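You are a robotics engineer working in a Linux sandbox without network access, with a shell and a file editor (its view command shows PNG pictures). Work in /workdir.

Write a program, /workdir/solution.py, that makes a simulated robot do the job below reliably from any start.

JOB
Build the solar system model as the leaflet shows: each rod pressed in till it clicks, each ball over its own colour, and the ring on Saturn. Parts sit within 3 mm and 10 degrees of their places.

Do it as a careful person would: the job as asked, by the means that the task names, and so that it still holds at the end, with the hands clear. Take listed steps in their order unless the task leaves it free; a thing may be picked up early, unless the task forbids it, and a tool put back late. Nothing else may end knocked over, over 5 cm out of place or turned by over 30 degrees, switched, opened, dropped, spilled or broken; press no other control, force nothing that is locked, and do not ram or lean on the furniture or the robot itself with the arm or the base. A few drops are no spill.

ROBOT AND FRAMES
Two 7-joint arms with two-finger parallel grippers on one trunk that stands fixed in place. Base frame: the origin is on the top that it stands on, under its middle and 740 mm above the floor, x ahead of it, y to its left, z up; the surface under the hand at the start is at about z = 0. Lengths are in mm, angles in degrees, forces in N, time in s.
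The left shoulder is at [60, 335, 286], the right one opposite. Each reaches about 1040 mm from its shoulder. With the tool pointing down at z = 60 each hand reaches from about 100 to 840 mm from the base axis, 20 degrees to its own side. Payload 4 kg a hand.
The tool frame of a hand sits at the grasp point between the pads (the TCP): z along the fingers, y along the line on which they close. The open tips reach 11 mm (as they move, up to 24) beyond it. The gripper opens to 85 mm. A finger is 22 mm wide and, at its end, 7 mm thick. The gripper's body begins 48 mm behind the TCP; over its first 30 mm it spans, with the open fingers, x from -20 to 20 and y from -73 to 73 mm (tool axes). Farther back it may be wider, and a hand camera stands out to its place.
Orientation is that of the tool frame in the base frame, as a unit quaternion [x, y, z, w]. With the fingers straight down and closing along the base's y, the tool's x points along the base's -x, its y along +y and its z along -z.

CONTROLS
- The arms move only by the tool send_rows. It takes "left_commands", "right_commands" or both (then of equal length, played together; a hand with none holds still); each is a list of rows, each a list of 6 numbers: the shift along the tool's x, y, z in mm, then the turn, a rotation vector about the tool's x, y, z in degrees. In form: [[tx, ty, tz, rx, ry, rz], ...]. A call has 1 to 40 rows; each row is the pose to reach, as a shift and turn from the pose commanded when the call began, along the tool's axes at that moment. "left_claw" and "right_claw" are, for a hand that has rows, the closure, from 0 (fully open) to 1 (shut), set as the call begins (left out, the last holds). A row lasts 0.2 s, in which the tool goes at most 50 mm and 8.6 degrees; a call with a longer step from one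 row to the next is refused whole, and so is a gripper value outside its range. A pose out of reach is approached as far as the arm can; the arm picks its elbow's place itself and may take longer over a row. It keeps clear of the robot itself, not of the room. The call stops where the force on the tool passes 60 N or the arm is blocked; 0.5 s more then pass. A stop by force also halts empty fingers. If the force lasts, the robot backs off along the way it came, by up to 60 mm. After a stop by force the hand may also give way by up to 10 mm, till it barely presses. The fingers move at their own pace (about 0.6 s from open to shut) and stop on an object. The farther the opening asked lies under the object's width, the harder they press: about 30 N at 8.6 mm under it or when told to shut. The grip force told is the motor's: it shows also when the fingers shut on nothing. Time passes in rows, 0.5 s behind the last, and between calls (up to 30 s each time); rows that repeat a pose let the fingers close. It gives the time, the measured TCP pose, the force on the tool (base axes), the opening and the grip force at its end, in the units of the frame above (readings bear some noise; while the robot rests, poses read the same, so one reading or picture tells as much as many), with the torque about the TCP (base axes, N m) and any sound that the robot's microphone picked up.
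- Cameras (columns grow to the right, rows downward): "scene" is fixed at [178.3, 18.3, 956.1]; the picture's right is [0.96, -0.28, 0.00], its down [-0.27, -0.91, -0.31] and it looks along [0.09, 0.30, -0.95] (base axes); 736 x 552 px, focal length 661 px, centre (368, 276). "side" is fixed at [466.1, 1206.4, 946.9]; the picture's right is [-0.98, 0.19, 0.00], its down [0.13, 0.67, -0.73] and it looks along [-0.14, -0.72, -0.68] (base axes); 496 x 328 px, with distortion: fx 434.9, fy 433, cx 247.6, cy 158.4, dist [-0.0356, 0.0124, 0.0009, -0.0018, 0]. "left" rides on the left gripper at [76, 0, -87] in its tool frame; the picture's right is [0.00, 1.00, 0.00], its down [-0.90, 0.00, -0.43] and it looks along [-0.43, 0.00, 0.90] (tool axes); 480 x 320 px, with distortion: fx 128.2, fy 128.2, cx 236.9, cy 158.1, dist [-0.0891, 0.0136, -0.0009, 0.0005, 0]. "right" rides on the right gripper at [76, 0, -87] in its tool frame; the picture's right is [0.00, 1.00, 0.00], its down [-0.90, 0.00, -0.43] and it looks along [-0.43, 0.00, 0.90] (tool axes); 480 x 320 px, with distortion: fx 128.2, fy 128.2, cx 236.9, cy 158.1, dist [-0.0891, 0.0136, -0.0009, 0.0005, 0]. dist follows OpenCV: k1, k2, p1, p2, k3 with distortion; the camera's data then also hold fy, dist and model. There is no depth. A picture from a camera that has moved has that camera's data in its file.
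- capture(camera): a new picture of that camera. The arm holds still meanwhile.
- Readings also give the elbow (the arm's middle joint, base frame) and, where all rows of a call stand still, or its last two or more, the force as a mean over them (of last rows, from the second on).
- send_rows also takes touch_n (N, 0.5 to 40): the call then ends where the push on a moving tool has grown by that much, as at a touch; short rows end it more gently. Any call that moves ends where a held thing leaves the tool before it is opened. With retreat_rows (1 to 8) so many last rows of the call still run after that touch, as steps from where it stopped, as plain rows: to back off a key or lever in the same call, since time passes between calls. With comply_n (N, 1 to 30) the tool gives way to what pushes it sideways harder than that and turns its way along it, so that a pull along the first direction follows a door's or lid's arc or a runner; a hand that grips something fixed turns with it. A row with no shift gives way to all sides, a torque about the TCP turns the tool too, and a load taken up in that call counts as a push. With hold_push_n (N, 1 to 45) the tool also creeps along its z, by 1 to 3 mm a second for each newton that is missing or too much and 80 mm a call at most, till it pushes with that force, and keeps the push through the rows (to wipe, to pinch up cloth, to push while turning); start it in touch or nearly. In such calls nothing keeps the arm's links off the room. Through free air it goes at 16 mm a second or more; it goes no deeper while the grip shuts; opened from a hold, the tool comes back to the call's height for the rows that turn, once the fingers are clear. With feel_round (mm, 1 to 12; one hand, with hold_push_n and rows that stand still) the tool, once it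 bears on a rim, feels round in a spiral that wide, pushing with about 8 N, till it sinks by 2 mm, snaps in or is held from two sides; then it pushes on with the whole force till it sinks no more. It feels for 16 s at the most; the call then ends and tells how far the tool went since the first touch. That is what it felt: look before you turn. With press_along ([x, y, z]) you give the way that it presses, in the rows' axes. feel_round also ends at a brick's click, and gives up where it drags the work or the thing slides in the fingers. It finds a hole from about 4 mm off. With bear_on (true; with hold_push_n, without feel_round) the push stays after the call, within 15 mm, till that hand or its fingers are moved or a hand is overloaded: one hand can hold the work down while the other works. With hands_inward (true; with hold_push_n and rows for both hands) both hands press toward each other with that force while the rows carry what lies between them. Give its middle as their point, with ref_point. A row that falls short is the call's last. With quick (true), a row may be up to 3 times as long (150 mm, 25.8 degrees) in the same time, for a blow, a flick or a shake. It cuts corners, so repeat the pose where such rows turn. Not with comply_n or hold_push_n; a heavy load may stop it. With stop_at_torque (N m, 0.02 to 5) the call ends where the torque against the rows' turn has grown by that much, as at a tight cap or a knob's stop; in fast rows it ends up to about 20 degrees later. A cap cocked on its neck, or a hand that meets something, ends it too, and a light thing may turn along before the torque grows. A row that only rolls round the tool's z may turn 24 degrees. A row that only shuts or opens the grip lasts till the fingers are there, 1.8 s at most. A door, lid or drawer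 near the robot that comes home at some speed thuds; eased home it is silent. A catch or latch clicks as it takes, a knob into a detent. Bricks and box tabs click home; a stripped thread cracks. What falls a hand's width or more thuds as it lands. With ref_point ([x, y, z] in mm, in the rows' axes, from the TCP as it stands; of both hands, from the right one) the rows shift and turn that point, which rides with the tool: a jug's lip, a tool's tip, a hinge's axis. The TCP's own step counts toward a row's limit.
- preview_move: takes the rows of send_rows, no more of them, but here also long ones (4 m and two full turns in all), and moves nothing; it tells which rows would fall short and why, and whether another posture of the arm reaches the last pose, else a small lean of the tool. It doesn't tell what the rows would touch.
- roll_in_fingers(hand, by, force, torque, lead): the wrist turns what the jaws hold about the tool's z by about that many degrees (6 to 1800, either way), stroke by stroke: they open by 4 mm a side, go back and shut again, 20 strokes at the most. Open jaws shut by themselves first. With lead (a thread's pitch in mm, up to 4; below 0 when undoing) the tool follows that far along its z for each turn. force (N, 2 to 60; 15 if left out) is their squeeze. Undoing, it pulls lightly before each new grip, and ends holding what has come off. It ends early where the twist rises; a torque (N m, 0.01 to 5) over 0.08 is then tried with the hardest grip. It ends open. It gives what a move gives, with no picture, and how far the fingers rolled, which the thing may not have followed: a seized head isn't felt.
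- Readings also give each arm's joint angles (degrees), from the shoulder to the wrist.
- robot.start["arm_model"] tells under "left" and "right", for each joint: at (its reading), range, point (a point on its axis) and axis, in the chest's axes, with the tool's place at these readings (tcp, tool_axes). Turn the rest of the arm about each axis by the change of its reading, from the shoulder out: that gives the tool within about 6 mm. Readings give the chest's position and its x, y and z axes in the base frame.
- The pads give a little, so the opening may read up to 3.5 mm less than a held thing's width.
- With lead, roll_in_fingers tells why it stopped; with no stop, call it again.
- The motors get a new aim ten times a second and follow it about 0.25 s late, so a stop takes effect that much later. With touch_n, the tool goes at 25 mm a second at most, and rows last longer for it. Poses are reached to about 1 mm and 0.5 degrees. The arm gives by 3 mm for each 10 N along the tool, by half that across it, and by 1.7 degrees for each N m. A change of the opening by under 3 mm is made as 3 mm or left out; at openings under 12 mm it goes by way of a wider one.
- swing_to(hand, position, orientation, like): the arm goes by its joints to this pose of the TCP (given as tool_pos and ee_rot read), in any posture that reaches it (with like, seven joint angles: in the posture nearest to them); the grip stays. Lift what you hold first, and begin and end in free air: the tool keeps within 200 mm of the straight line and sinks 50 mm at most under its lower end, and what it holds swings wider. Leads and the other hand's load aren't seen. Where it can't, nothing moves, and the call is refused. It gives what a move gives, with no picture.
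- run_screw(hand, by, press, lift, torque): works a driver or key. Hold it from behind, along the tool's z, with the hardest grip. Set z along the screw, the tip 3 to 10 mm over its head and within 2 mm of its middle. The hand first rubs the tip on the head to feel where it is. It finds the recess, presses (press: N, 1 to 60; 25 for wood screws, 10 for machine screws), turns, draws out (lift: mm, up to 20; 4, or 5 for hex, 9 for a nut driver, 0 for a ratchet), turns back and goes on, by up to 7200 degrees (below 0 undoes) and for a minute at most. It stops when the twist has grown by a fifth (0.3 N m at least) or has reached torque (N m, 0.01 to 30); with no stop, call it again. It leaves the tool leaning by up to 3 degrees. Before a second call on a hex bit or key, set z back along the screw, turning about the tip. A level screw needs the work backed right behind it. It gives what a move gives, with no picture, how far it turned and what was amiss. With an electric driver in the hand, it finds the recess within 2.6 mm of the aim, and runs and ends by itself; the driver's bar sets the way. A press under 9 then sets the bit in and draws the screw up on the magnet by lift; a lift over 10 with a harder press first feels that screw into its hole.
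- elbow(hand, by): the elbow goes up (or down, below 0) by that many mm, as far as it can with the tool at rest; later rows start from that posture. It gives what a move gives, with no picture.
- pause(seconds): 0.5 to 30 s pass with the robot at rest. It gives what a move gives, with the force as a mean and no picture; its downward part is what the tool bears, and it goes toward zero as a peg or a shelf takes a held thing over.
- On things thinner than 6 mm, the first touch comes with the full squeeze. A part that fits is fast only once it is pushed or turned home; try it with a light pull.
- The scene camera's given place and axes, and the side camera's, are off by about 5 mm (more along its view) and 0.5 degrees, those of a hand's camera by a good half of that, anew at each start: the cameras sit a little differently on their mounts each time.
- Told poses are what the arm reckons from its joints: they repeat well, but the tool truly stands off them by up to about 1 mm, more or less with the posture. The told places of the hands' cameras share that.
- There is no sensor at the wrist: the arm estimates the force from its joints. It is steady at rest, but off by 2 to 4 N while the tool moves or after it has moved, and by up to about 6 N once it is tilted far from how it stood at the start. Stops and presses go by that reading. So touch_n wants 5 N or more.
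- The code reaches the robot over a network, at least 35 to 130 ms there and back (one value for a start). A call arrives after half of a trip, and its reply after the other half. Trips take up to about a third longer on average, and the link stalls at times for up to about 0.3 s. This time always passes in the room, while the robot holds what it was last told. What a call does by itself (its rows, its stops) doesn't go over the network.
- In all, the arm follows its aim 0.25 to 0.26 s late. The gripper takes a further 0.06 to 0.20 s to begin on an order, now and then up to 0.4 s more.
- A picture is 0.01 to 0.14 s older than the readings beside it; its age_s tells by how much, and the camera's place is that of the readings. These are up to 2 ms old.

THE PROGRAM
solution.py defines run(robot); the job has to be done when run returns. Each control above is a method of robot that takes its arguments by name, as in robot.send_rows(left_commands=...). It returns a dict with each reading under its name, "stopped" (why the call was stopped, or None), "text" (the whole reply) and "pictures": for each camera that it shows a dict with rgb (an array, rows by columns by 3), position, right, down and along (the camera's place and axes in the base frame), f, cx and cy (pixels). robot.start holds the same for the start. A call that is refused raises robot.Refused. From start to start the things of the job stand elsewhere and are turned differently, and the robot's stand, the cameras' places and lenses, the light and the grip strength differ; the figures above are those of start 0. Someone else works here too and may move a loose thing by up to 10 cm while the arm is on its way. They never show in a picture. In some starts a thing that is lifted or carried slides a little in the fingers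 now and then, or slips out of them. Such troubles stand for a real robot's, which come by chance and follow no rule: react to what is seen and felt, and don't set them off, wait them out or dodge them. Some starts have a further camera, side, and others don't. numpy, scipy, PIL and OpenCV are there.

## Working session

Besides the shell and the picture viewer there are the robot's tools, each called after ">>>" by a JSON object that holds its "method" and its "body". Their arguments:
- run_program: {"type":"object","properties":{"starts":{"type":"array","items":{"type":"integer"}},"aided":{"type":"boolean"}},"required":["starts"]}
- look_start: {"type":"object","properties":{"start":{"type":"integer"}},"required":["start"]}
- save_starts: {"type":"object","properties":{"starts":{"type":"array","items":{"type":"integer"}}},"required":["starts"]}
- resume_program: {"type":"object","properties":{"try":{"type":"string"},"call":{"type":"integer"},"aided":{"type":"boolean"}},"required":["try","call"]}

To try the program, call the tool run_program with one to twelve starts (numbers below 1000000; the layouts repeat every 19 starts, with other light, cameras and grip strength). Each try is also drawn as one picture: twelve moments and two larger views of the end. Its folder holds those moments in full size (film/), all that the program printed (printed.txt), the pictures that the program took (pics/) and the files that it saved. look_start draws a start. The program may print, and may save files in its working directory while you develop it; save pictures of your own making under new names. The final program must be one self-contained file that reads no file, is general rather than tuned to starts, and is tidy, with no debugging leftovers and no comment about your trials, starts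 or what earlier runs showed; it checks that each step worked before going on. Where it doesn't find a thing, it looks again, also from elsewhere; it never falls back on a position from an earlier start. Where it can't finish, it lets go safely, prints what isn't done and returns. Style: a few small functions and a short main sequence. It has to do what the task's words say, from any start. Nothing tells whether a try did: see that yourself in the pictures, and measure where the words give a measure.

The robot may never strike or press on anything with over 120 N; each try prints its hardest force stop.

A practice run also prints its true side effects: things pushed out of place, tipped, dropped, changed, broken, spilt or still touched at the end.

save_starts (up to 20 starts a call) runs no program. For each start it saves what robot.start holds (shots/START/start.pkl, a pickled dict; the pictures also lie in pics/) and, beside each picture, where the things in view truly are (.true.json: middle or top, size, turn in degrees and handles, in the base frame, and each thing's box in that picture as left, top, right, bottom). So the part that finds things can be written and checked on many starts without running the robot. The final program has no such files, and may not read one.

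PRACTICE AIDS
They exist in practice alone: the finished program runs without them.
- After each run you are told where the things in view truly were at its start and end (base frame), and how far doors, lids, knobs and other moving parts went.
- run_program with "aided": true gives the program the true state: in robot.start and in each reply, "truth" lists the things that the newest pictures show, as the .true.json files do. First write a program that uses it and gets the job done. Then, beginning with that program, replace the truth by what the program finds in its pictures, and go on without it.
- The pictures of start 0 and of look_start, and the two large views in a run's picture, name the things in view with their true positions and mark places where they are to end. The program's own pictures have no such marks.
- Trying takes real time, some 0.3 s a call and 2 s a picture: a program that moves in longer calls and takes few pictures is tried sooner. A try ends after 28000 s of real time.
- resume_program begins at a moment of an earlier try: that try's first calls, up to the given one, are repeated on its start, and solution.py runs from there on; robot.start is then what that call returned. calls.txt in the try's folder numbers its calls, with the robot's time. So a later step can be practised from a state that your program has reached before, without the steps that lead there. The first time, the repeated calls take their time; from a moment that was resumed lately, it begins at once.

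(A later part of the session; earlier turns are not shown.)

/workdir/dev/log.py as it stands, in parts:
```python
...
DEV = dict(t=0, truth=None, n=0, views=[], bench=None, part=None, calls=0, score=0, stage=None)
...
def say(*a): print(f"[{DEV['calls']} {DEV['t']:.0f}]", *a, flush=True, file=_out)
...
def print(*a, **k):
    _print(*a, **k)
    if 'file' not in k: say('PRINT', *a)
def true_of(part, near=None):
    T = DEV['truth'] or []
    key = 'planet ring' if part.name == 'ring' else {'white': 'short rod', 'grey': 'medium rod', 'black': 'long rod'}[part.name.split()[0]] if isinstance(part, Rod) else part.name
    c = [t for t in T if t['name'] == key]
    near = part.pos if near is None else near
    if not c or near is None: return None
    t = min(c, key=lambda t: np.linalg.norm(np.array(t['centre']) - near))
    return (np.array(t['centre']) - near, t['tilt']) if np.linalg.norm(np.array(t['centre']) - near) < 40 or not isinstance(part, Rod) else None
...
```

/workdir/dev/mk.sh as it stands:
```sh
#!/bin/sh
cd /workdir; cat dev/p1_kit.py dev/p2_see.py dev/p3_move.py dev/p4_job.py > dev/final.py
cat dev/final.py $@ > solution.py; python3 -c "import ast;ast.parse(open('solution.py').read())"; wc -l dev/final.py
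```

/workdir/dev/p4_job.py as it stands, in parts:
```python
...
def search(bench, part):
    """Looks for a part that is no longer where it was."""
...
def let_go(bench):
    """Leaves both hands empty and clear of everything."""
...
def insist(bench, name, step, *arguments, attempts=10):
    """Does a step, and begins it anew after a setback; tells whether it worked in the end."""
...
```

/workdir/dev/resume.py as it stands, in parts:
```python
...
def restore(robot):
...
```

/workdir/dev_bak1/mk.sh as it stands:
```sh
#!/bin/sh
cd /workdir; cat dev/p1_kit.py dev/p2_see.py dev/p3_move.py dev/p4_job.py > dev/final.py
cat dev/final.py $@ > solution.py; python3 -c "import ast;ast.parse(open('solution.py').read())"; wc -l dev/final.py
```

View /workdir/runs/017_start6/pics/336_scene.png

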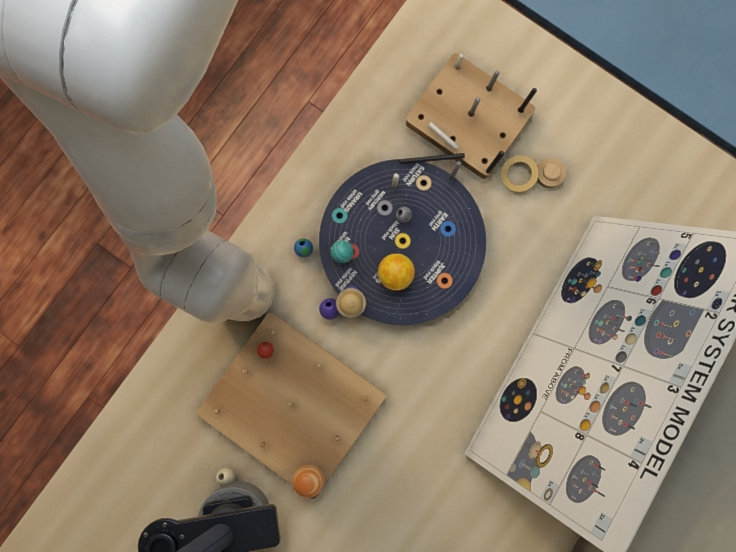

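```bash
cd /workdir; cat > dev/x_t1.py <<'E'

def _run(robot):
    b = restore(robot)
    by = {p.name: p for p in b.parts}
    for p in [p for p in b.parts if p.pos is None][::-1]:
        DEV['part'] = p; say('== search', p.name)
        try: search(b, p)
        except Setback as e: say(e)
    for name in ('mercury ball', 'earth ball', 'uranus ball', 'white rod of uranus', 'white rod of neptune'):
        p = DEV['part'] = by[name]; say('==', name)
        insist(b, name, approach, p, attempts=2)
        say('RESULT', name, p.pos, p.axis, true_of(p))
    let_go(b)
    robot.capture(camera='scene')
E
sh dev/mk.sh dev/log.py dev/x_res.py dev/x_t1.py
```

```text
1139 dev/final.py
```

>>> {"method": "resume_program", "body": {"try": "017_start6", "call": 313, "aided": true}}

```text
start 6: the program ran to its end; ended at 2038 s after 658 calls; force stops 0; side effects: ss venus on the floor; picture: runs/019_start6/film.png
truly, at the start (base frame, mm): orbit disc middle [313.0, 364.0, 12.0], turned -140.0 degrees; sun ball middle [217.0, 139.0, 39.0], turned -135.0 degrees; mercury ball middle [116.0, 170.0, 23.0], turned -120.0 degrees; venus ball middle [11.0, 175.0, 25.0], turned -135.0 degrees; earth ball middle [166.0, 88.0, 26.0], turned -135.0 degrees; mars ball middle [89.0, 233.0, 24.0], turned -120.0 degrees; jupiter ball middle [115.0, 37.0, 35.0], turned -135.0 degrees; saturn ball middle [55.0, 98.0, 30.0], turned -135.0 degrees; uranus ball middle [157.0, 199.0, 28.0], turned -135.0 degrees; neptune ball middle [46.0, 209.0, 28.0], turned -135.0 degrees; planet ring middle [560.0, 439.0, 17.0], turned 135.0 degrees; long rod middle [460.0, 467.0, 57.0], turned 135.0 degrees; medium rod middle [417.0, 509.0, 46.0], turned 135.0 degrees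; medium rod middle [453.0, 544.0, 46.0], turned 135.0 degrees; medium rod middle [488.0, 580.0, 46.0], turned 135.0 degrees; short rod middle [375.0, 552.0, 35.0], turned 135.0 degrees
truly, at the end (base frame, mm): orbit disc middle [313.0, 364.0, 12.0], turned -140.0 degrees; sun ball middle [290.0, 309.0, 51.0], turned 142.0 degrees; mercury ball middle [554.0, 366.0, 12.0], turned 114.0 degrees; earth ball middle [312.0, 165.0, 14.0], turned 11.0 degrees; mars ball middle [79.0, 240.0, 24.0], turned -118.0 degrees; jupiter ball middle [115.0, 37.0, 35.0], turned -135.0 degrees; saturn ball middle [186.0, 244.0, 17.0], turned 123.0 degrees; uranus ball middle [391.0, 204.0, 16.0], turned 134.0 degrees; neptune ball middle [163.0, 313.0, 16.0], turned 17.0 degrees; planet ring middle [505.0, 440.0, 3.0], turned 149.0 degrees; long rod middle [344.0, 436.0, 28.0], turned 112.0 degrees; medium rod middle [380.0, 405.0, 28.0], turned 149.0 degrees; medium rod middle [453.0, 544.0, 46.0], turned 135.0 degrees; medium rod middle [488.0, 580.0, 46.0], turned 135.0 degrees; short rod middle [345.0, 544.0, 4.0], turned 170.0 degrees; long rod middle [463.0, 450.0, 75.0], turned 134.0 degrees
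mercury ball: it is not where it was
mercury ball: it does not stay upright
uranus ball: the right hand did not get there (out of reach)
uranus ball: the right hand did not get there (out of reach)
white rod of uranus: it is not where it was
white rod of neptune: it is not where it was
white rod of neptune: it is not where it was
end 1580 s real, cpu 129
```

```bash
cd /workdir; cut -c1-230 runs/019_start6/trace.txt
```

```text
[0 0] == search ring
[2 587]    search 0.78 [501.  438.    2.5] [0.0, 0.0, 1.0] (array([4. , 2. , 0.5]), 0)
[2 587] == search sun ball
[3 587]    search 0.91 [291.  309.   50.3] [0.0, 0.0, 1.0] (array([-1. ,  0. ,  0.7]), 0)
[3 587] == search saturn ball
[4 587]    search 0.54 [186. 246.  17.] [0.0, 0.0, 1.0] (array([ 0., -2.,  0.]), 126)
[4 587] == search mercury ball
[5 587]    search 0.69 [318.  396.   34.4] [0.0, 0.0, 1.0] (array([ 3. , -1. ,  0.6]), 139)
[5 587] == search venus ball
[6 587]    search 0.40 [360.  444.   36.6] [0.0, 0.0, 1.0] None
[6 587] == search earth ball
[7 587]    search 0.63 [150.  384.   13.7] [0.0, 0.0, 1.0] (array([-1. , -1. ,  0.3]), 154)
[7 587] == search uranus ball
[8 587]    search 0.83 [132.  327.   15.9] [0.0, 0.0, 1.0] (array([ 0. , -2. ,  0.1]), 153)
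[8 587] == search neptune ball
[9 587]    search 0.92 [165.  315.   15.4] [0.0, 0.0, 1.0] (array([-1. , -3. ,  0.6]), 115)
[9 587] == search black rod of jupiter
[10 587]    search 0.83 [465. 450.  57.] [0.0, 0.0, 1.0] (array([-2.,  0., 18.]), 1)
[10 587] == search black rod of saturn
[11 587]    search 0.58 [345. 435.  28.] [0.94, 0.34, 0.0] (array([-1.,  1.,  0.]), 90)
[11 587] == search grey rod of earth
[12 587]    search 0.80 [372. 396.  64.] [0.0, 0.0, 1.0] (array([  8.,   9., -36.]), 90)
[12 587] == search white rod of uranus
[13 587]    search 0.92 [390. 426.  53.] [0.0, 0.0, 1.0] None
[13 587] == search white rod of neptune
[14 587]    search 0.91 [381. 411.  53.] [0.0, 0.0, 1.0] None
[14 587] == mercury ball
[33 672]    fit 5v score 0.64 sup 0.85 [319.5 395.2  37.1]  moved [1.  0.2 2.7] true (array([ 1.5, -0.2, -2.1]), 139)
[33 672]    hole 5v dark 0.76 tilt 142 [0.61, 0.11, -0.79] believed [0.0, 0.0, 1.0] true (array([ 1.5, -0.2, -2.1]), 139)
[33 672]    turn left [313.7 405.2  51.1 120.  -38. ] 52.0
[41 689]    fit 3v score 0.69 sup 0.83 [320.7 394.5  36.6] [0.61, 0.11, -0.79] moved [-2.3  4.8  2.2] true (array([ 0.3,  0.5, -1.6]), 139)
[41 689]    turn left [314.7 405.   51.3 120.  -38. ] 52.0
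[47 700]    took left [314.7 405.   81.3 120.  -38. ] open 23.6 hold [-0.9  0.  19. ] 157.1
[54 723]    put [559.9 377.1  69.3 240.   52. ] [552.5 364.9  12. ] [-0.9, -0.39, -0.21]
[74 772]    fit 5v score 0.75 sup 0.86 [554.4 355.8  12.7] [-0.9, -0.39, -0.21] moved [-0.1  0.8  2.3] true (array([ 0.6, -0.8, -0.7]), 98)
[74 772]    hole 5v dark 1.13 tilt 102 [-0.96, -0.2, -0.22] believed [-0.9, -0.39, -0.21] true (array([ 0.6, -0.8, -0.7]), 98)
[74 772]    turn right [541.6 352.3  25.9  15.   46. ] -38.0
[87 797]    fit 3v score 0.75 sup 0.94 [555.5 355.4  11.4] [-0.96, -0.2, -0.22] moved [-0.9 -0.9  1. ] true (array([-0.5, -0.4,  0.6]), 98)
[87 797]    turn right [545.2 351.1  27.6  22.5  34. ] -38.0
[94 809]    took right [545.2 351.1  57.6  22.5  34. ] open 23.6 hold [ 0.  -0.  19.7] -68.6
[100 827]    put [300.9 127.8  73.2 165.  -38. ] [312.6 125.   12.7] [0.43, -0.31, 0.85]
[120 867]    fit 5v score 0.62 sup 0.94 [307.7 128.7  10.2] [0.43, -0.31, 0.85] moved [ 0.7  0.3 -0.2] true (array([0.3, 0.3, 0.8]), 0)
[120 867]    hole 5v dark 0.20 tilt 77 [-0.92, -0.32, 0.22] believed [0.43, -0.31, 0.85] true (array([0.3, 0.3, 0.8]), 0)
[120 867]    turn right [309.7 127.2  29.2 142.5   4. ] -28.0
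[128 887]    fit 3v score 0.66 sup 0.98 [307.7 128.9  10.5] [0.43, -0.31, 0.85] moved [-0.6 -0.3  0.1] true (array([0.3, 0.1, 0.5]), 0)
[128 887]    turn right [309.7 127.4  29.2 142.5   4. ] -28.0
[133 896]    took right [309.7 127.4  59.2 142.5   4. ] open 24.0 hold [ 1.6  0.  18.7] -28.6
[138 908]    put [305.5 126.6  73.8 165.  -28.3] [312.7 124.6  11.6] [0.0, 0.0, 1.0]
[158 947] PRINT mercury ball: it is not where it was
[163 958]    search 0.83 [276.  132.   10.4] [0.0, 0.0, 1.0] (array([ 2. , -3. ,  0.6]), 155)
[182 1006]    fit 5v score 0.59 sup 0.86 [277.5 129.2  12. ]  moved [ 1.  -0.3  1.6] true (array([ 0.5, -0.2, -1. ]), 155)
[182 1006]    hole 5v dark 0.90 tilt 155 [0.35, -0.23, -0.91] believed [0.0, 0.0, 1.0] true (array([ 0.5, -0.2, -1. ]), 155)
[182 1006]    turn left [286.9 129.2  28.9   0.  -26. ] 52.0
[193 1030]    fit 3v score 0.72 sup 0.90 [276.2 129.4  12.7] [0.35, -0.23, -0.91] moved [ 2.7 -0.3  2.3] true (array([ 1.8, -0.4, -1.7]), 155)
[193 1030]    turn left [287.9 132.6  27.3  15.  -38. ] 52.0
[199 1040]    took left [287.9 132.6  57.3  15.  -38. ] open 23.6 hold [-0.7  0.  18.7] 124.9
[206 1062]    put [560.  377.4  68.7 240.   52. ] [552.9 365.   11.7] [-0.73, -0.63, 0.28]
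[226 1111]    fit 5v score 0.60 sup 0.89 [534.8 351.6  12.8] [-0.73, -0.63, 0.28] moved [-2.1 -0.4  2.4] true (array([ 1.2, -0.6, -1.8]), 180)
[226 1111]    hole 5v dark 0.61 tilt 177 [0.04, 0.01, -1.0] believed [-0.73, -0.63, 0.28] true (array([ 1.2, -0.6, -1.8]), 180)
[226 1111]    turn left [544.2 358.8  27.2  37.5 -38. ] 52.0
[234 1126]    fit 2v score 0.77 sup 0.99 [534.3 349.8  12.3] [0.04, 0.01, -1.0] moved [2.  2.3 1.9] true (array([ 1.7,  1.2, -1.3]), 180)
[234 1126]    turn left [544.2 357.4  27.4  37.5 -38. ] 52.0
[240 1135]    took left [544.2 357.4  57.4  37.5 -38. ] open 23.2 hold [-0.7  0.  19.9] 139.9
[247 1156]    put [560.5 378.2  68.7 240.   52. ] [553.4 365.   11. ] [-0.52, -0.86, 0.04]
[267 1206]    fit 5v score 0.73 sup 0.83 [543.6 350.2  12.7] [-0.52, -0.86, 0.04] moved [0.2 1.2 2.3] true (array([ 1.4, -0.2, -1.7]), 180)
[267 1206]    hole 5v dark 0.84 tilt 173 [0.12, -0.02, -0.99] believed [-0.52, -0.86, 0.04] true (array([ 1.4, -0.2, -1.7]), 180)
[267 1206]    turn left [552.1 358.7  27.3  45.  -38. ] 52.0
[275 1220]    fit 2v score 0.76 sup 0.96 [543.3 348.4  12.3] [0.12, -0.02, -0.99] moved [2.2 2.2 1.9] true (array([ 1.7,  1.6, -1.3]), 180)
[275 1220]    turn left [552.1 357.2  27.4  45.  -38. ] 52.0
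[281 1231]    took left [552.1 357.2  57.4  45.  -38. ] open 23.6 hold [-0.2  0.  19.7] 138.0
[288 1252]    put [560.6 378.3  68.8 240.   52. ] [552.9 365.2  11.5] [-0.58, -0.81, 0.07]
[308 1300]    fit 5v score 0.30 sup 0.47 [553.8 345.8   9.4] [-0.58, -0.81, 0.07] moved [-1.1 -3.4 -1. ] true (array([-3.8, -2.8,  1.6]), 155)
[308 1300]    hole 5v dark 0.47 tilt 143 [0.2, 0.56, -0.8] believed [-0.58, -0.81, 0.07] true (array([-3.8, -2.8,  1.6]), 155)
[308 1300]    turn left [557.1 357.9  27.7 255.   34. ] -38.0
[319 1314]    fit 3v score 0.77 sup 0.97 [548.8 342.9  11.8] [0.2, 0.56, -0.8] moved [ 0.5 -0.4  1.4] true (array([ 1.2,  0.1, -0.8]), 155)
[319 1314]    turn left [552.5 351.8  29.   67.5 -26. ] 52.0
[326 1334]    took left [552.5 351.8  59.   67.5 -26. ] open 23.6 hold [-1.2 -0.  19.3] 117.5
[332 1355]    put [560.1 377.6  70.4 240.   52. ] [552.9 364.8  12.6] [-0.42, -0.8, 0.42]
[352 1406]    fit 5v score 0.71 sup 0.70 [554.3 348.2  12.7] [-0.42, -0.8, 0.42] moved [-0.7 -0.6  2.3] true (array([ 1.7,  1.8, -1.7]), 180)
[352 1406]    hole 5v dark 0.70 tilt 174 [-0.0, -0.1, -0.99] believed [-0.42, -0.8, 0.42] true (array([ 1.7,  1.8, -1.7]), 180)
[352 1406]    turn right [543.8 342.2  27.2 210.  -38. ] 52.0
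[363 1430]    fit 3v score 0.73 sup 0.94 [556.4 352.1  11.9] [-0.0, -0.1, -0.99] moved [-4.3 -2.7  1.5] true (array([ 1.6,  0.9, -0.9]), 179)
[363 1430]    turn right [545.7 345.9  26.7  30.   40. ] -38.0
[369 1448]    took right [545.7 345.9  56.7  30.   40. ] open 23.6 hold [ 0.2  0.  19. ] -136.8
[375 1466]    put [301.7 128.   74.2 165.  -38. ] [312.6 124.9  14.1] [0.97, -0.17, -0.16]
[395 1506]    fit 5v score 0.65 sup 0.93 [327.4 124.4  11.9] [0.97, -0.17, -0.16] moved [-0.7  0.5  1.5] true (array([ 0.6, -0.4, -0.9]), 180)
[395 1506]    hole 5v dark 0.64 tilt 177 [0.04, 0.01, -1.0] believed [0.97, -0.17, -0.16] true (array([ 0.6, -0.4, -0.9]), 180)
[395 1506]    turn right [333.2 131.9  29.   52.5 -26. ] 52.0
[405 1524]    fit 3v score 0.58 sup 0.95 [327.9 124.8  12.2] [0.04, 0.01, -1.0] moved [1.5 1.5 1.9] true (array([ 0.1, -0.8, -1.2]), 180)
[405 1524]    turn right [329.3 135.6  28.2  82.5 -32. ] 52.0
[411 1535]    took right [329.3 135.6  58.2  82.5 -32. ] open 23.6 hold [-1.1  0.  20.2] 147.3
[417 1552]    put [538.2 361.1  71.   15.   52. ] [553.5 365.3  12.8] [0.97, 0.22, -0.09]
[417 1552] PRINT mercury ball: it does not stay upright
[417 1552] RESULT mercury ball [553.5 365.3  12.8] [ 1.   0.2 -0.1] (array([-225.5, -241.3,   -1.8]), 180)
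[417 1552] == earth ball
[431 1579]    fit 5v score 0.53 sup 0.92 [147.9 383.1  16.7]  moved [0.4 1.6 2.9] true (array([ 1.1, -0.1, -2.7]), 154)
[431 1579]    hole 5v dark 1.21 tilt 149 [0.12, -0.51, -0.85] believed [0.0, 0.0, 1.0] true (array([ 1.1, -0.1, -2.7]), 154)
[431 1579]    turn left [155.3 384.   27.1   7.5 -32. ] 52.0
[439 1587]    fit 3v score 0.52 sup 0.98 [146.9 382.8  15.8] [0.12, -0.51, -0.85] moved [ 1.6 -0.8  2. ] true (array([ 2.1,  0.2, -1.8]), 154)
[439 1587]    turn left [154.9 383.8  27.1   7.5 -32. ] 52.0
[445 1596]    took left [154.9 383.8  57.1   7.5 -32. ] open 29.1 hold [-1.1  0.  14.3] 144.5
[452 1617]    put [550.1 615.2  68.9 285.   52. ] [552.8 605.2  14.2] [-0.28, -0.96, -0.04]
[472 1663]    fit 5v score 0.67 sup 0.99 [559.8 602.4  15.3] [-0.28, -0.96, -0.04] moved [-1.1  1.2  1.5] true (array([ 1.2, -0.4, -1.3]), 94)
[472 1663]    hole 5v dark 0.96 tilt 100 [-0.28, -0.95, -0.17] believed [-0.28, -0.96, -0.04] true (array([ 1.2, -0.4, -1.3]), 94)
[472 1663]    turn left [559.1 599.9  28.3  75.    4. ] -38.0
[483 1684]    fit 3v score 0.69 sup 1.00 [559.5 602.   13.9] [-0.28, -0.95, -0.17] moved [2.2 0.6 0.2] true (array([ 1.5, -0. ,  0.1]), 94)
[483 1684]    turn left [558.8 599.4  28.6  75.    4. ] -38.0
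[489 1695]    took left [558.8 599.4  58.6  75.    4. ] open 29.1 hold [ 1.7  0.  14.9] -95.7
[496 1709]    put [320.4 167.   73.1  15.  -38. ] [313.1 165.1  15.3] [-0.82, -0.2, 0.53]
[517 1751]    fit 5v score 0.74 sup 0.96 [314.6 165.6  15.1] [-0.82, -0.2, 0.53] moved [1.  0.  1.3] true (array([ 0.4, -0.6, -0.1]), 51)
[517 1751]    hole 5v dark 0.24 tilt 63 [-0.88, -0.14, 0.45] believed [-0.82, -0.2, 0.53] true (array([ 0.4, -0.6, -0.1]), 51)
[517 1751]    turn right [308.4 163.9  27.5 195.  -26. ] 32.0
[527 1774]    fit 3v score 0.75 sup 0.99 [314.4 165.5  15.1] [-0.82, -0.2, 0.53] moved [-2.2 -0.6  1.4] true (array([ 0.6, -0.5, -0.1]), 51)
[527 1774]    turn right [308.3 163.8  27.5 195.  -26. ] 32.0
[533 1784]    took right [308.3 163.8  57.5 195.  -26. ] open 29.1 hold [-0.2  0.  13.1] 31.9
[539 1797]    put [319.6 165.   72.  180.   31.6] [312.8 164.7  15.8] [0.0, 0.0, 1.0]
[559 1836]    fit 5v score 0.71 sup 0.97 [311.1 164.7  14.1]  moved [-0.7 -0.5  0.4] true (array([ 0.9,  0.3, -0.1]), 0)
[559 1836]    hole 5v dark 0.15 tilt 68 [-0.9, -0.24, 0.37] believed [0.0, 0.0, 1.0] true (array([ 0.9,  0.3, -0.1]), 0)
[568 1858]    fit 2v score 0.85 sup 1.00 [311.1 165.2  14.5]  moved [-0.5 -1.5  0.7] true (array([ 0.9, -0.2, -0.5]), 0)
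[568 1858] RESULT earth ball [311.1 165.2  14.5] [0. 0. 1.] (array([ 0.9, -0.2, -0.5]), 0)
[568 1858] == uranus ball
[584 1889]    fit 5v score 0.62 sup 0.95 [131.3 324.9  18.8]  moved [0.3 0.4 2.9] true (array([ 0.7,  0.1, -2.8]), 153)
[584 1889]    hole 5v dark 0.29 tilt 154 [0.43, -0.01, -0.9] believed [0.0, 0.0, 1.0] true (array([ 0.7,  0.1, -2.8]), 153)
[589 1906]    fit 1v score 0.86 sup 0.83 [130.2 326.8  15. ]  moved [-0.1 -1.6 -0.9] true (array([ 1.8, -1.8,  1. ]), 153)
[589 1906]    turn right [133.  326.4  27.  352.5 -26. ] -26.0
[595 1926]    ! right hand out of reach, approached as far as the arm can: row 3 (row 3: the arm would meet the robot's body; short by 7.0 mm and 0.0 degrees)
[595 1926] PRINT uranus ball: the right hand did not get there (out of reach)
[596 1927]    ! right hand out of reach, approached as far as the arm can: row 1 (row 1: the arm would meet the robot's body; short by 9.0 mm and 0.0 degrees)
[596 1927] PRINT uranus ball: the right hand did not get there (out of reach)
[596 1927] RESULT uranus ball None [0. 0. 1.] None
[596 1927] == white rod of uranus
[607 1942] PRINT white rod of uranus: it is not where it was
[616 1965]    put [390.2 203.5  71.4 210.  -26. ] None [0.0, 0.0, 1.0]
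[620 1972]    search 0.79 [342. 537.  29.] [0.0, 0.0, 1.0] (array([  3.,   7., -25.]), 90)
[629 1992]    fit 3v score 0.26 sup 0.34 [318.2 523.7  28.7]  moved [-7.8 -6.3 -0.3] true None
[629 1992] RESULT white rod of uranus [318.2 523.7  28.7] [0. 0. 1.] None
[629 1992] == white rod of neptune
[640 2004] PRINT white rod of neptune: it is not where it was
[645 2011]    search 0.92 [390. 426.  53.] [0.0, 0.0, 1.0] None
[654 2032] PRINT white rod of neptune: it is not where it was
[654 2032] RESULT white rod of neptune None [0. 0. 1.] None
[658 2038] PRINT end 1580 s real, cpu 129
```

```bash
cd /workdir; python3 - <<'E'
import re,glob,collections
S=collections.defaultdict(list)
for f in sorted(glob.glob('runs/01[5-8]*/trace.txt')):
    name=None;n=0
    for l in open(f):
        m=re.search(r'== (\w+ \w+|ring)',l)
        if m: name=m[1];n=0
        m=re.search(r'fit (\d)v score ([\d.]+) sup ([\d.]+)',l)
        if m and name:
            S[name,min(n,1) if 'rod' in name or n==0 else min(n,2)].append((float(m[2]),float(m[3]))); n+=1
for k,v in sorted(S.items()): print(k,len(v),'score',sorted(x[0] for x in v)[:3],'sup',sorted(x[1] for x in v)[:4])
E
grep -n "ball\|ring" -A7 runs/018_start7/trace.txt | cut -c1-150 | sed -n 48,85p
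```

```text
('black rod', 0) 15 score [0.73, 0.75, 0.76] sup [0.92, 0.94, 0.97, 0.97]
('earth ball', 0) 4 score [0.78, 0.8, 0.81] sup [0.97, 1.0, 1.0, 1.0]
('earth ball', 1) 4 score [0.78, 0.8, 0.81] sup [0.64, 0.73, 0.75, 0.75]
('earth ball', 2) 3 score [0.78, 0.8, 0.82] sup [0.86, 0.89, 0.91]
('grey rod', 0) 18 score [0.75, 0.77, 0.77] sup [0.72, 0.81, 0.92, 0.92]
('jupiter ball', 0) 6 score [0.76, 0.76, 0.76] sup [0.69, 0.73, 0.94, 0.95]
('jupiter ball', 1) 3 score [0.76, 0.77, 0.81] sup [0.88, 0.88, 0.91]
('jupiter ball', 2) 2 score [0.76, 0.77] sup [0.86, 1.0]
('mars ball', 0) 4 score [0.89, 0.9, 0.94] sup [0.98, 0.98, 1.0, 1.0]
('mars ball', 1) 4 score [0.89, 0.9, 0.94] sup [0.69, 0.84, 0.95, 0.97]
('mars ball', 2) 3 score [0.9, 0.94, 0.94] sup [0.95, 0.98, 1.0]
('mercury ball', 0) 4 score [0.78, 0.81, 0.81] sup [0.95, 0.98, 0.99, 0.99]
('mercury ball', 1) 4 score [0.78, 0.81, 0.81] sup [0.59, 0.7, 0.7, 0.77]
('mercury ball', 2) 3 score [0.81, 0.81, 0.84] sup [0.86, 0.91, 1.0]
('neptune ball', 0) 5 score [0.8, 0.85, 0.9] sup [0.98, 0.98, 0.99, 1.0]
('neptune ball', 1) 4 score [0.8, 0.85, 0.9] sup [0.87, 0.92, 0.94, 0.94]
('neptune ball', 2) 3 score [0.8, 0.85, 0.93] sup [0.91, 0.95, 0.98]
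('ring', 0) 2 score [0.8, 0.82] sup [0.95, 0.98]
('ring', 1) 2 score [0.8, 0.82] sup [0.66, 0.67]
('ring', 2) 2 score [0.8, 0.82] sup [0.85, 0.95]
('saturn ball', 0) 4 score [0.49, 0.52, 0.53] sup [0.59, 0.71, 0.77, 0.79]
('saturn ball', 1) 3 score [0.49, 0.52, 0.62] sup [0.59, 0.61, 0.68]
('saturn ball', 2) 3 score [0.49, 0.52, 0.62] sup [0.74, 0.75, 0.79]
('sun ball', 0) 4 score [0.66, 0.73, 0.91] sup [0.49, 0.52, 0.99, 0.99]
('sun ball', 1) 2 score [0.91, 0.94] sup [0.78, 0.88]
('sun ball', 2) 2 score [0.91, 0.94] sup [0.98, 1.0]
('uranus ball', 0) 4 score [0.93, 0.94, 0.95] sup [0.97, 0.98, 1.0, 1.0]
('uranus ball', 1) 4 score [0.93, 0.94, 0.95] sup [0.67, 0.88, 0.88, 0.91]
('uranus ball', 2) 3 score [0.93, 0.95, 0.97] sup [0.92, 0.95, 0.97]
('venus ball', 0) 4 score [0.64, 0.75, 0.79] sup [0.91, 0.96, 0.98, 1.0]
('venus ball', 1) 4 score [0.64, 0.75, 0.79] sup [0.86, 0.95, 0.95, 0.95]
('venus ball', 2) 3 score [0.64, 0.79, 0.81] sup [0.91, 0.92, 0.94]
('white rod', 0) 20 score [0.49, 0.51, 0.61] sup [0.71, 0.76, 0.77, 0.8]
123-[476 805]    fit 1v score 0.81 sup 0.86 [304.4 415.3  86.7]  moved [ 0.1 -0.   0.7] true (array([-0.4, -0.3,  0.3]), 0)
124:[476 805] == saturn ball
125-[483 819]    fit 2v score 0.49 sup 0.59 [54.4 97.  29.1]  moved [0.1 0.6 0.1] true (array([0.6, 1. , 0.9]), 0)
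126-[489 829]    took right [ 55.7  98.   67.8 217.5  30. ] open 43.2 hold [-3.3 -0.   8.5] 30.1
127-[492 838]    disc [-0.3 -0.3  0.1  0.2]
128-[492 838]    fit 1v score 0.49 sup 0.68 [364.6 453.6 167.9]  moved [ 0.  -1.   0.4] true (array([-0.6,  0.4,  0.1]), 0)
129-[492 838]    seat [362.9 454.4 117.   67.5  30.1]
130-[494 845]    hops (0.9,0.4)0.1n
131-[497 849]    fit 1v score 0.49 sup 0.75 [363.9 454.8 109.8]  moved [0.4 0.1 1.8] true (array([-0.9,  0.2, -0.8]), 0)
132:[497 849] == jupiter ball
133-[508 865]    fit 3v score 0.76 sup 0.94 [115.4  37.9  34.6]  moved [-0.3  0.1  0.3] true (array([-0.4, -0.9,  0.4]), 0)
134-[514 875]    took right [116.7  37.9  72.7 180.   30. ] open 45.1 hold [-3.5 -0.   7.8] 30.1
135-[518 885]    disc [ 0.1  1.  -0.2 -0.3]
136-[518 885]    fit 1v score 0.76 sup 0.88 [395.8 304.4 172.8]  moved [-0.2  0.7 -0.2] true (array([ 0.2, -0.4,  0.2]), 0)
137-[518 885]    seat [395.3 302.9 116.5  60.   30.1]
138-[521 894]    hops (-0.2,0.3)5.8 (0.2,0.8)5.7n
139-[524 897]    fit 1v score 0.76 sup 1.00 [396.  304.1 112.1]  moved [ 0.4 -0.2  4.1] true (array([ 0. , -0.1,  1.9]), 0)
140:[524 897] PRINT jupiter ball: it does not seem to sit right
141:[527 904] == jupiter ball
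142-[536 915]    fit 3v score 0.76 sup 0.69 [396.1 304.7 110. ]  moved [0.5 0.4 2. ] true (array([-0.1, -0.7,  4. ]), 0)
143:[536 915] == sun ball
144-[545 929]    fit 3v score 0.91 sup 0.99 [216.9 139.7  38. ]  moved [-0.3 -0.2 -0.3] true (array([ 0.1, -0.7,  1. ]), 0)
145-[551 938]    took right [217.7 139.5  75.1 165.   35. ] open 53.1 hold [-3.7 -0.   6.6] 34.9
146-[555 945]    disc [ 0.2 -0.5  0.   0.1]
147-[555 945]    fit 1v score 0.91 sup 0.78 [332.7 364.7 177.3]  moved [ 0.2 -0.5  0.7] true (array([-0.7,  0.3, -0.3]), 0)
148-[555 945]    seat [331.9 364.4 115.5  97.5  34.9]
149-[558 954]    hops (0.1,0.1)9.0 (0.3,0.0)9.0
150-[561 957]    fit 1v score 0.91 sup 0.98 [331.9 364.6 114.9]  moved [-0.2  0.   6.9] true (array([0.1, 0.4, 3.1]), 0)
151:[561 957] PRINT sun ball: it does not seem to sit right
152:[564 964] == sun ball
153-[573 975]    fit 3v score 0.66 sup 0.49 [331.6 367.4 108.3]  moved [-0.4  2.9  0.3] true (array([ 0.4, -2.4,  9.7]), 0)
154:[573 975] == ring
155-[581 988]    fit 3v score 0.82 sup 0.95 [562.1 434.7  16. ]  moved [ 0.6  0.7 -0.5] true (array([-0.1,  0.3,  1. ]), 0)
156-[586 997]    took left [562.1 434.7  52.1   7.5   8. ] open 57.3 hold [-0.5 -0.   6.3] 7.9
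157-[589 1001]    disc [ 0.  -0.5 -0.4  0. ]
158-[589 1001]    fit 1v score 0.82 sup 0.67 [363.7 454.9 164.1]  moved [-0.2 -0.2 -1.4] true (array([0.3, 0.1, 1.9]), 0)
159-[589 1001]    seat [364.  454.6 114.3  22.5   7.9]
160-[591 1007]    hops (0.3,0.4)-0.2
```

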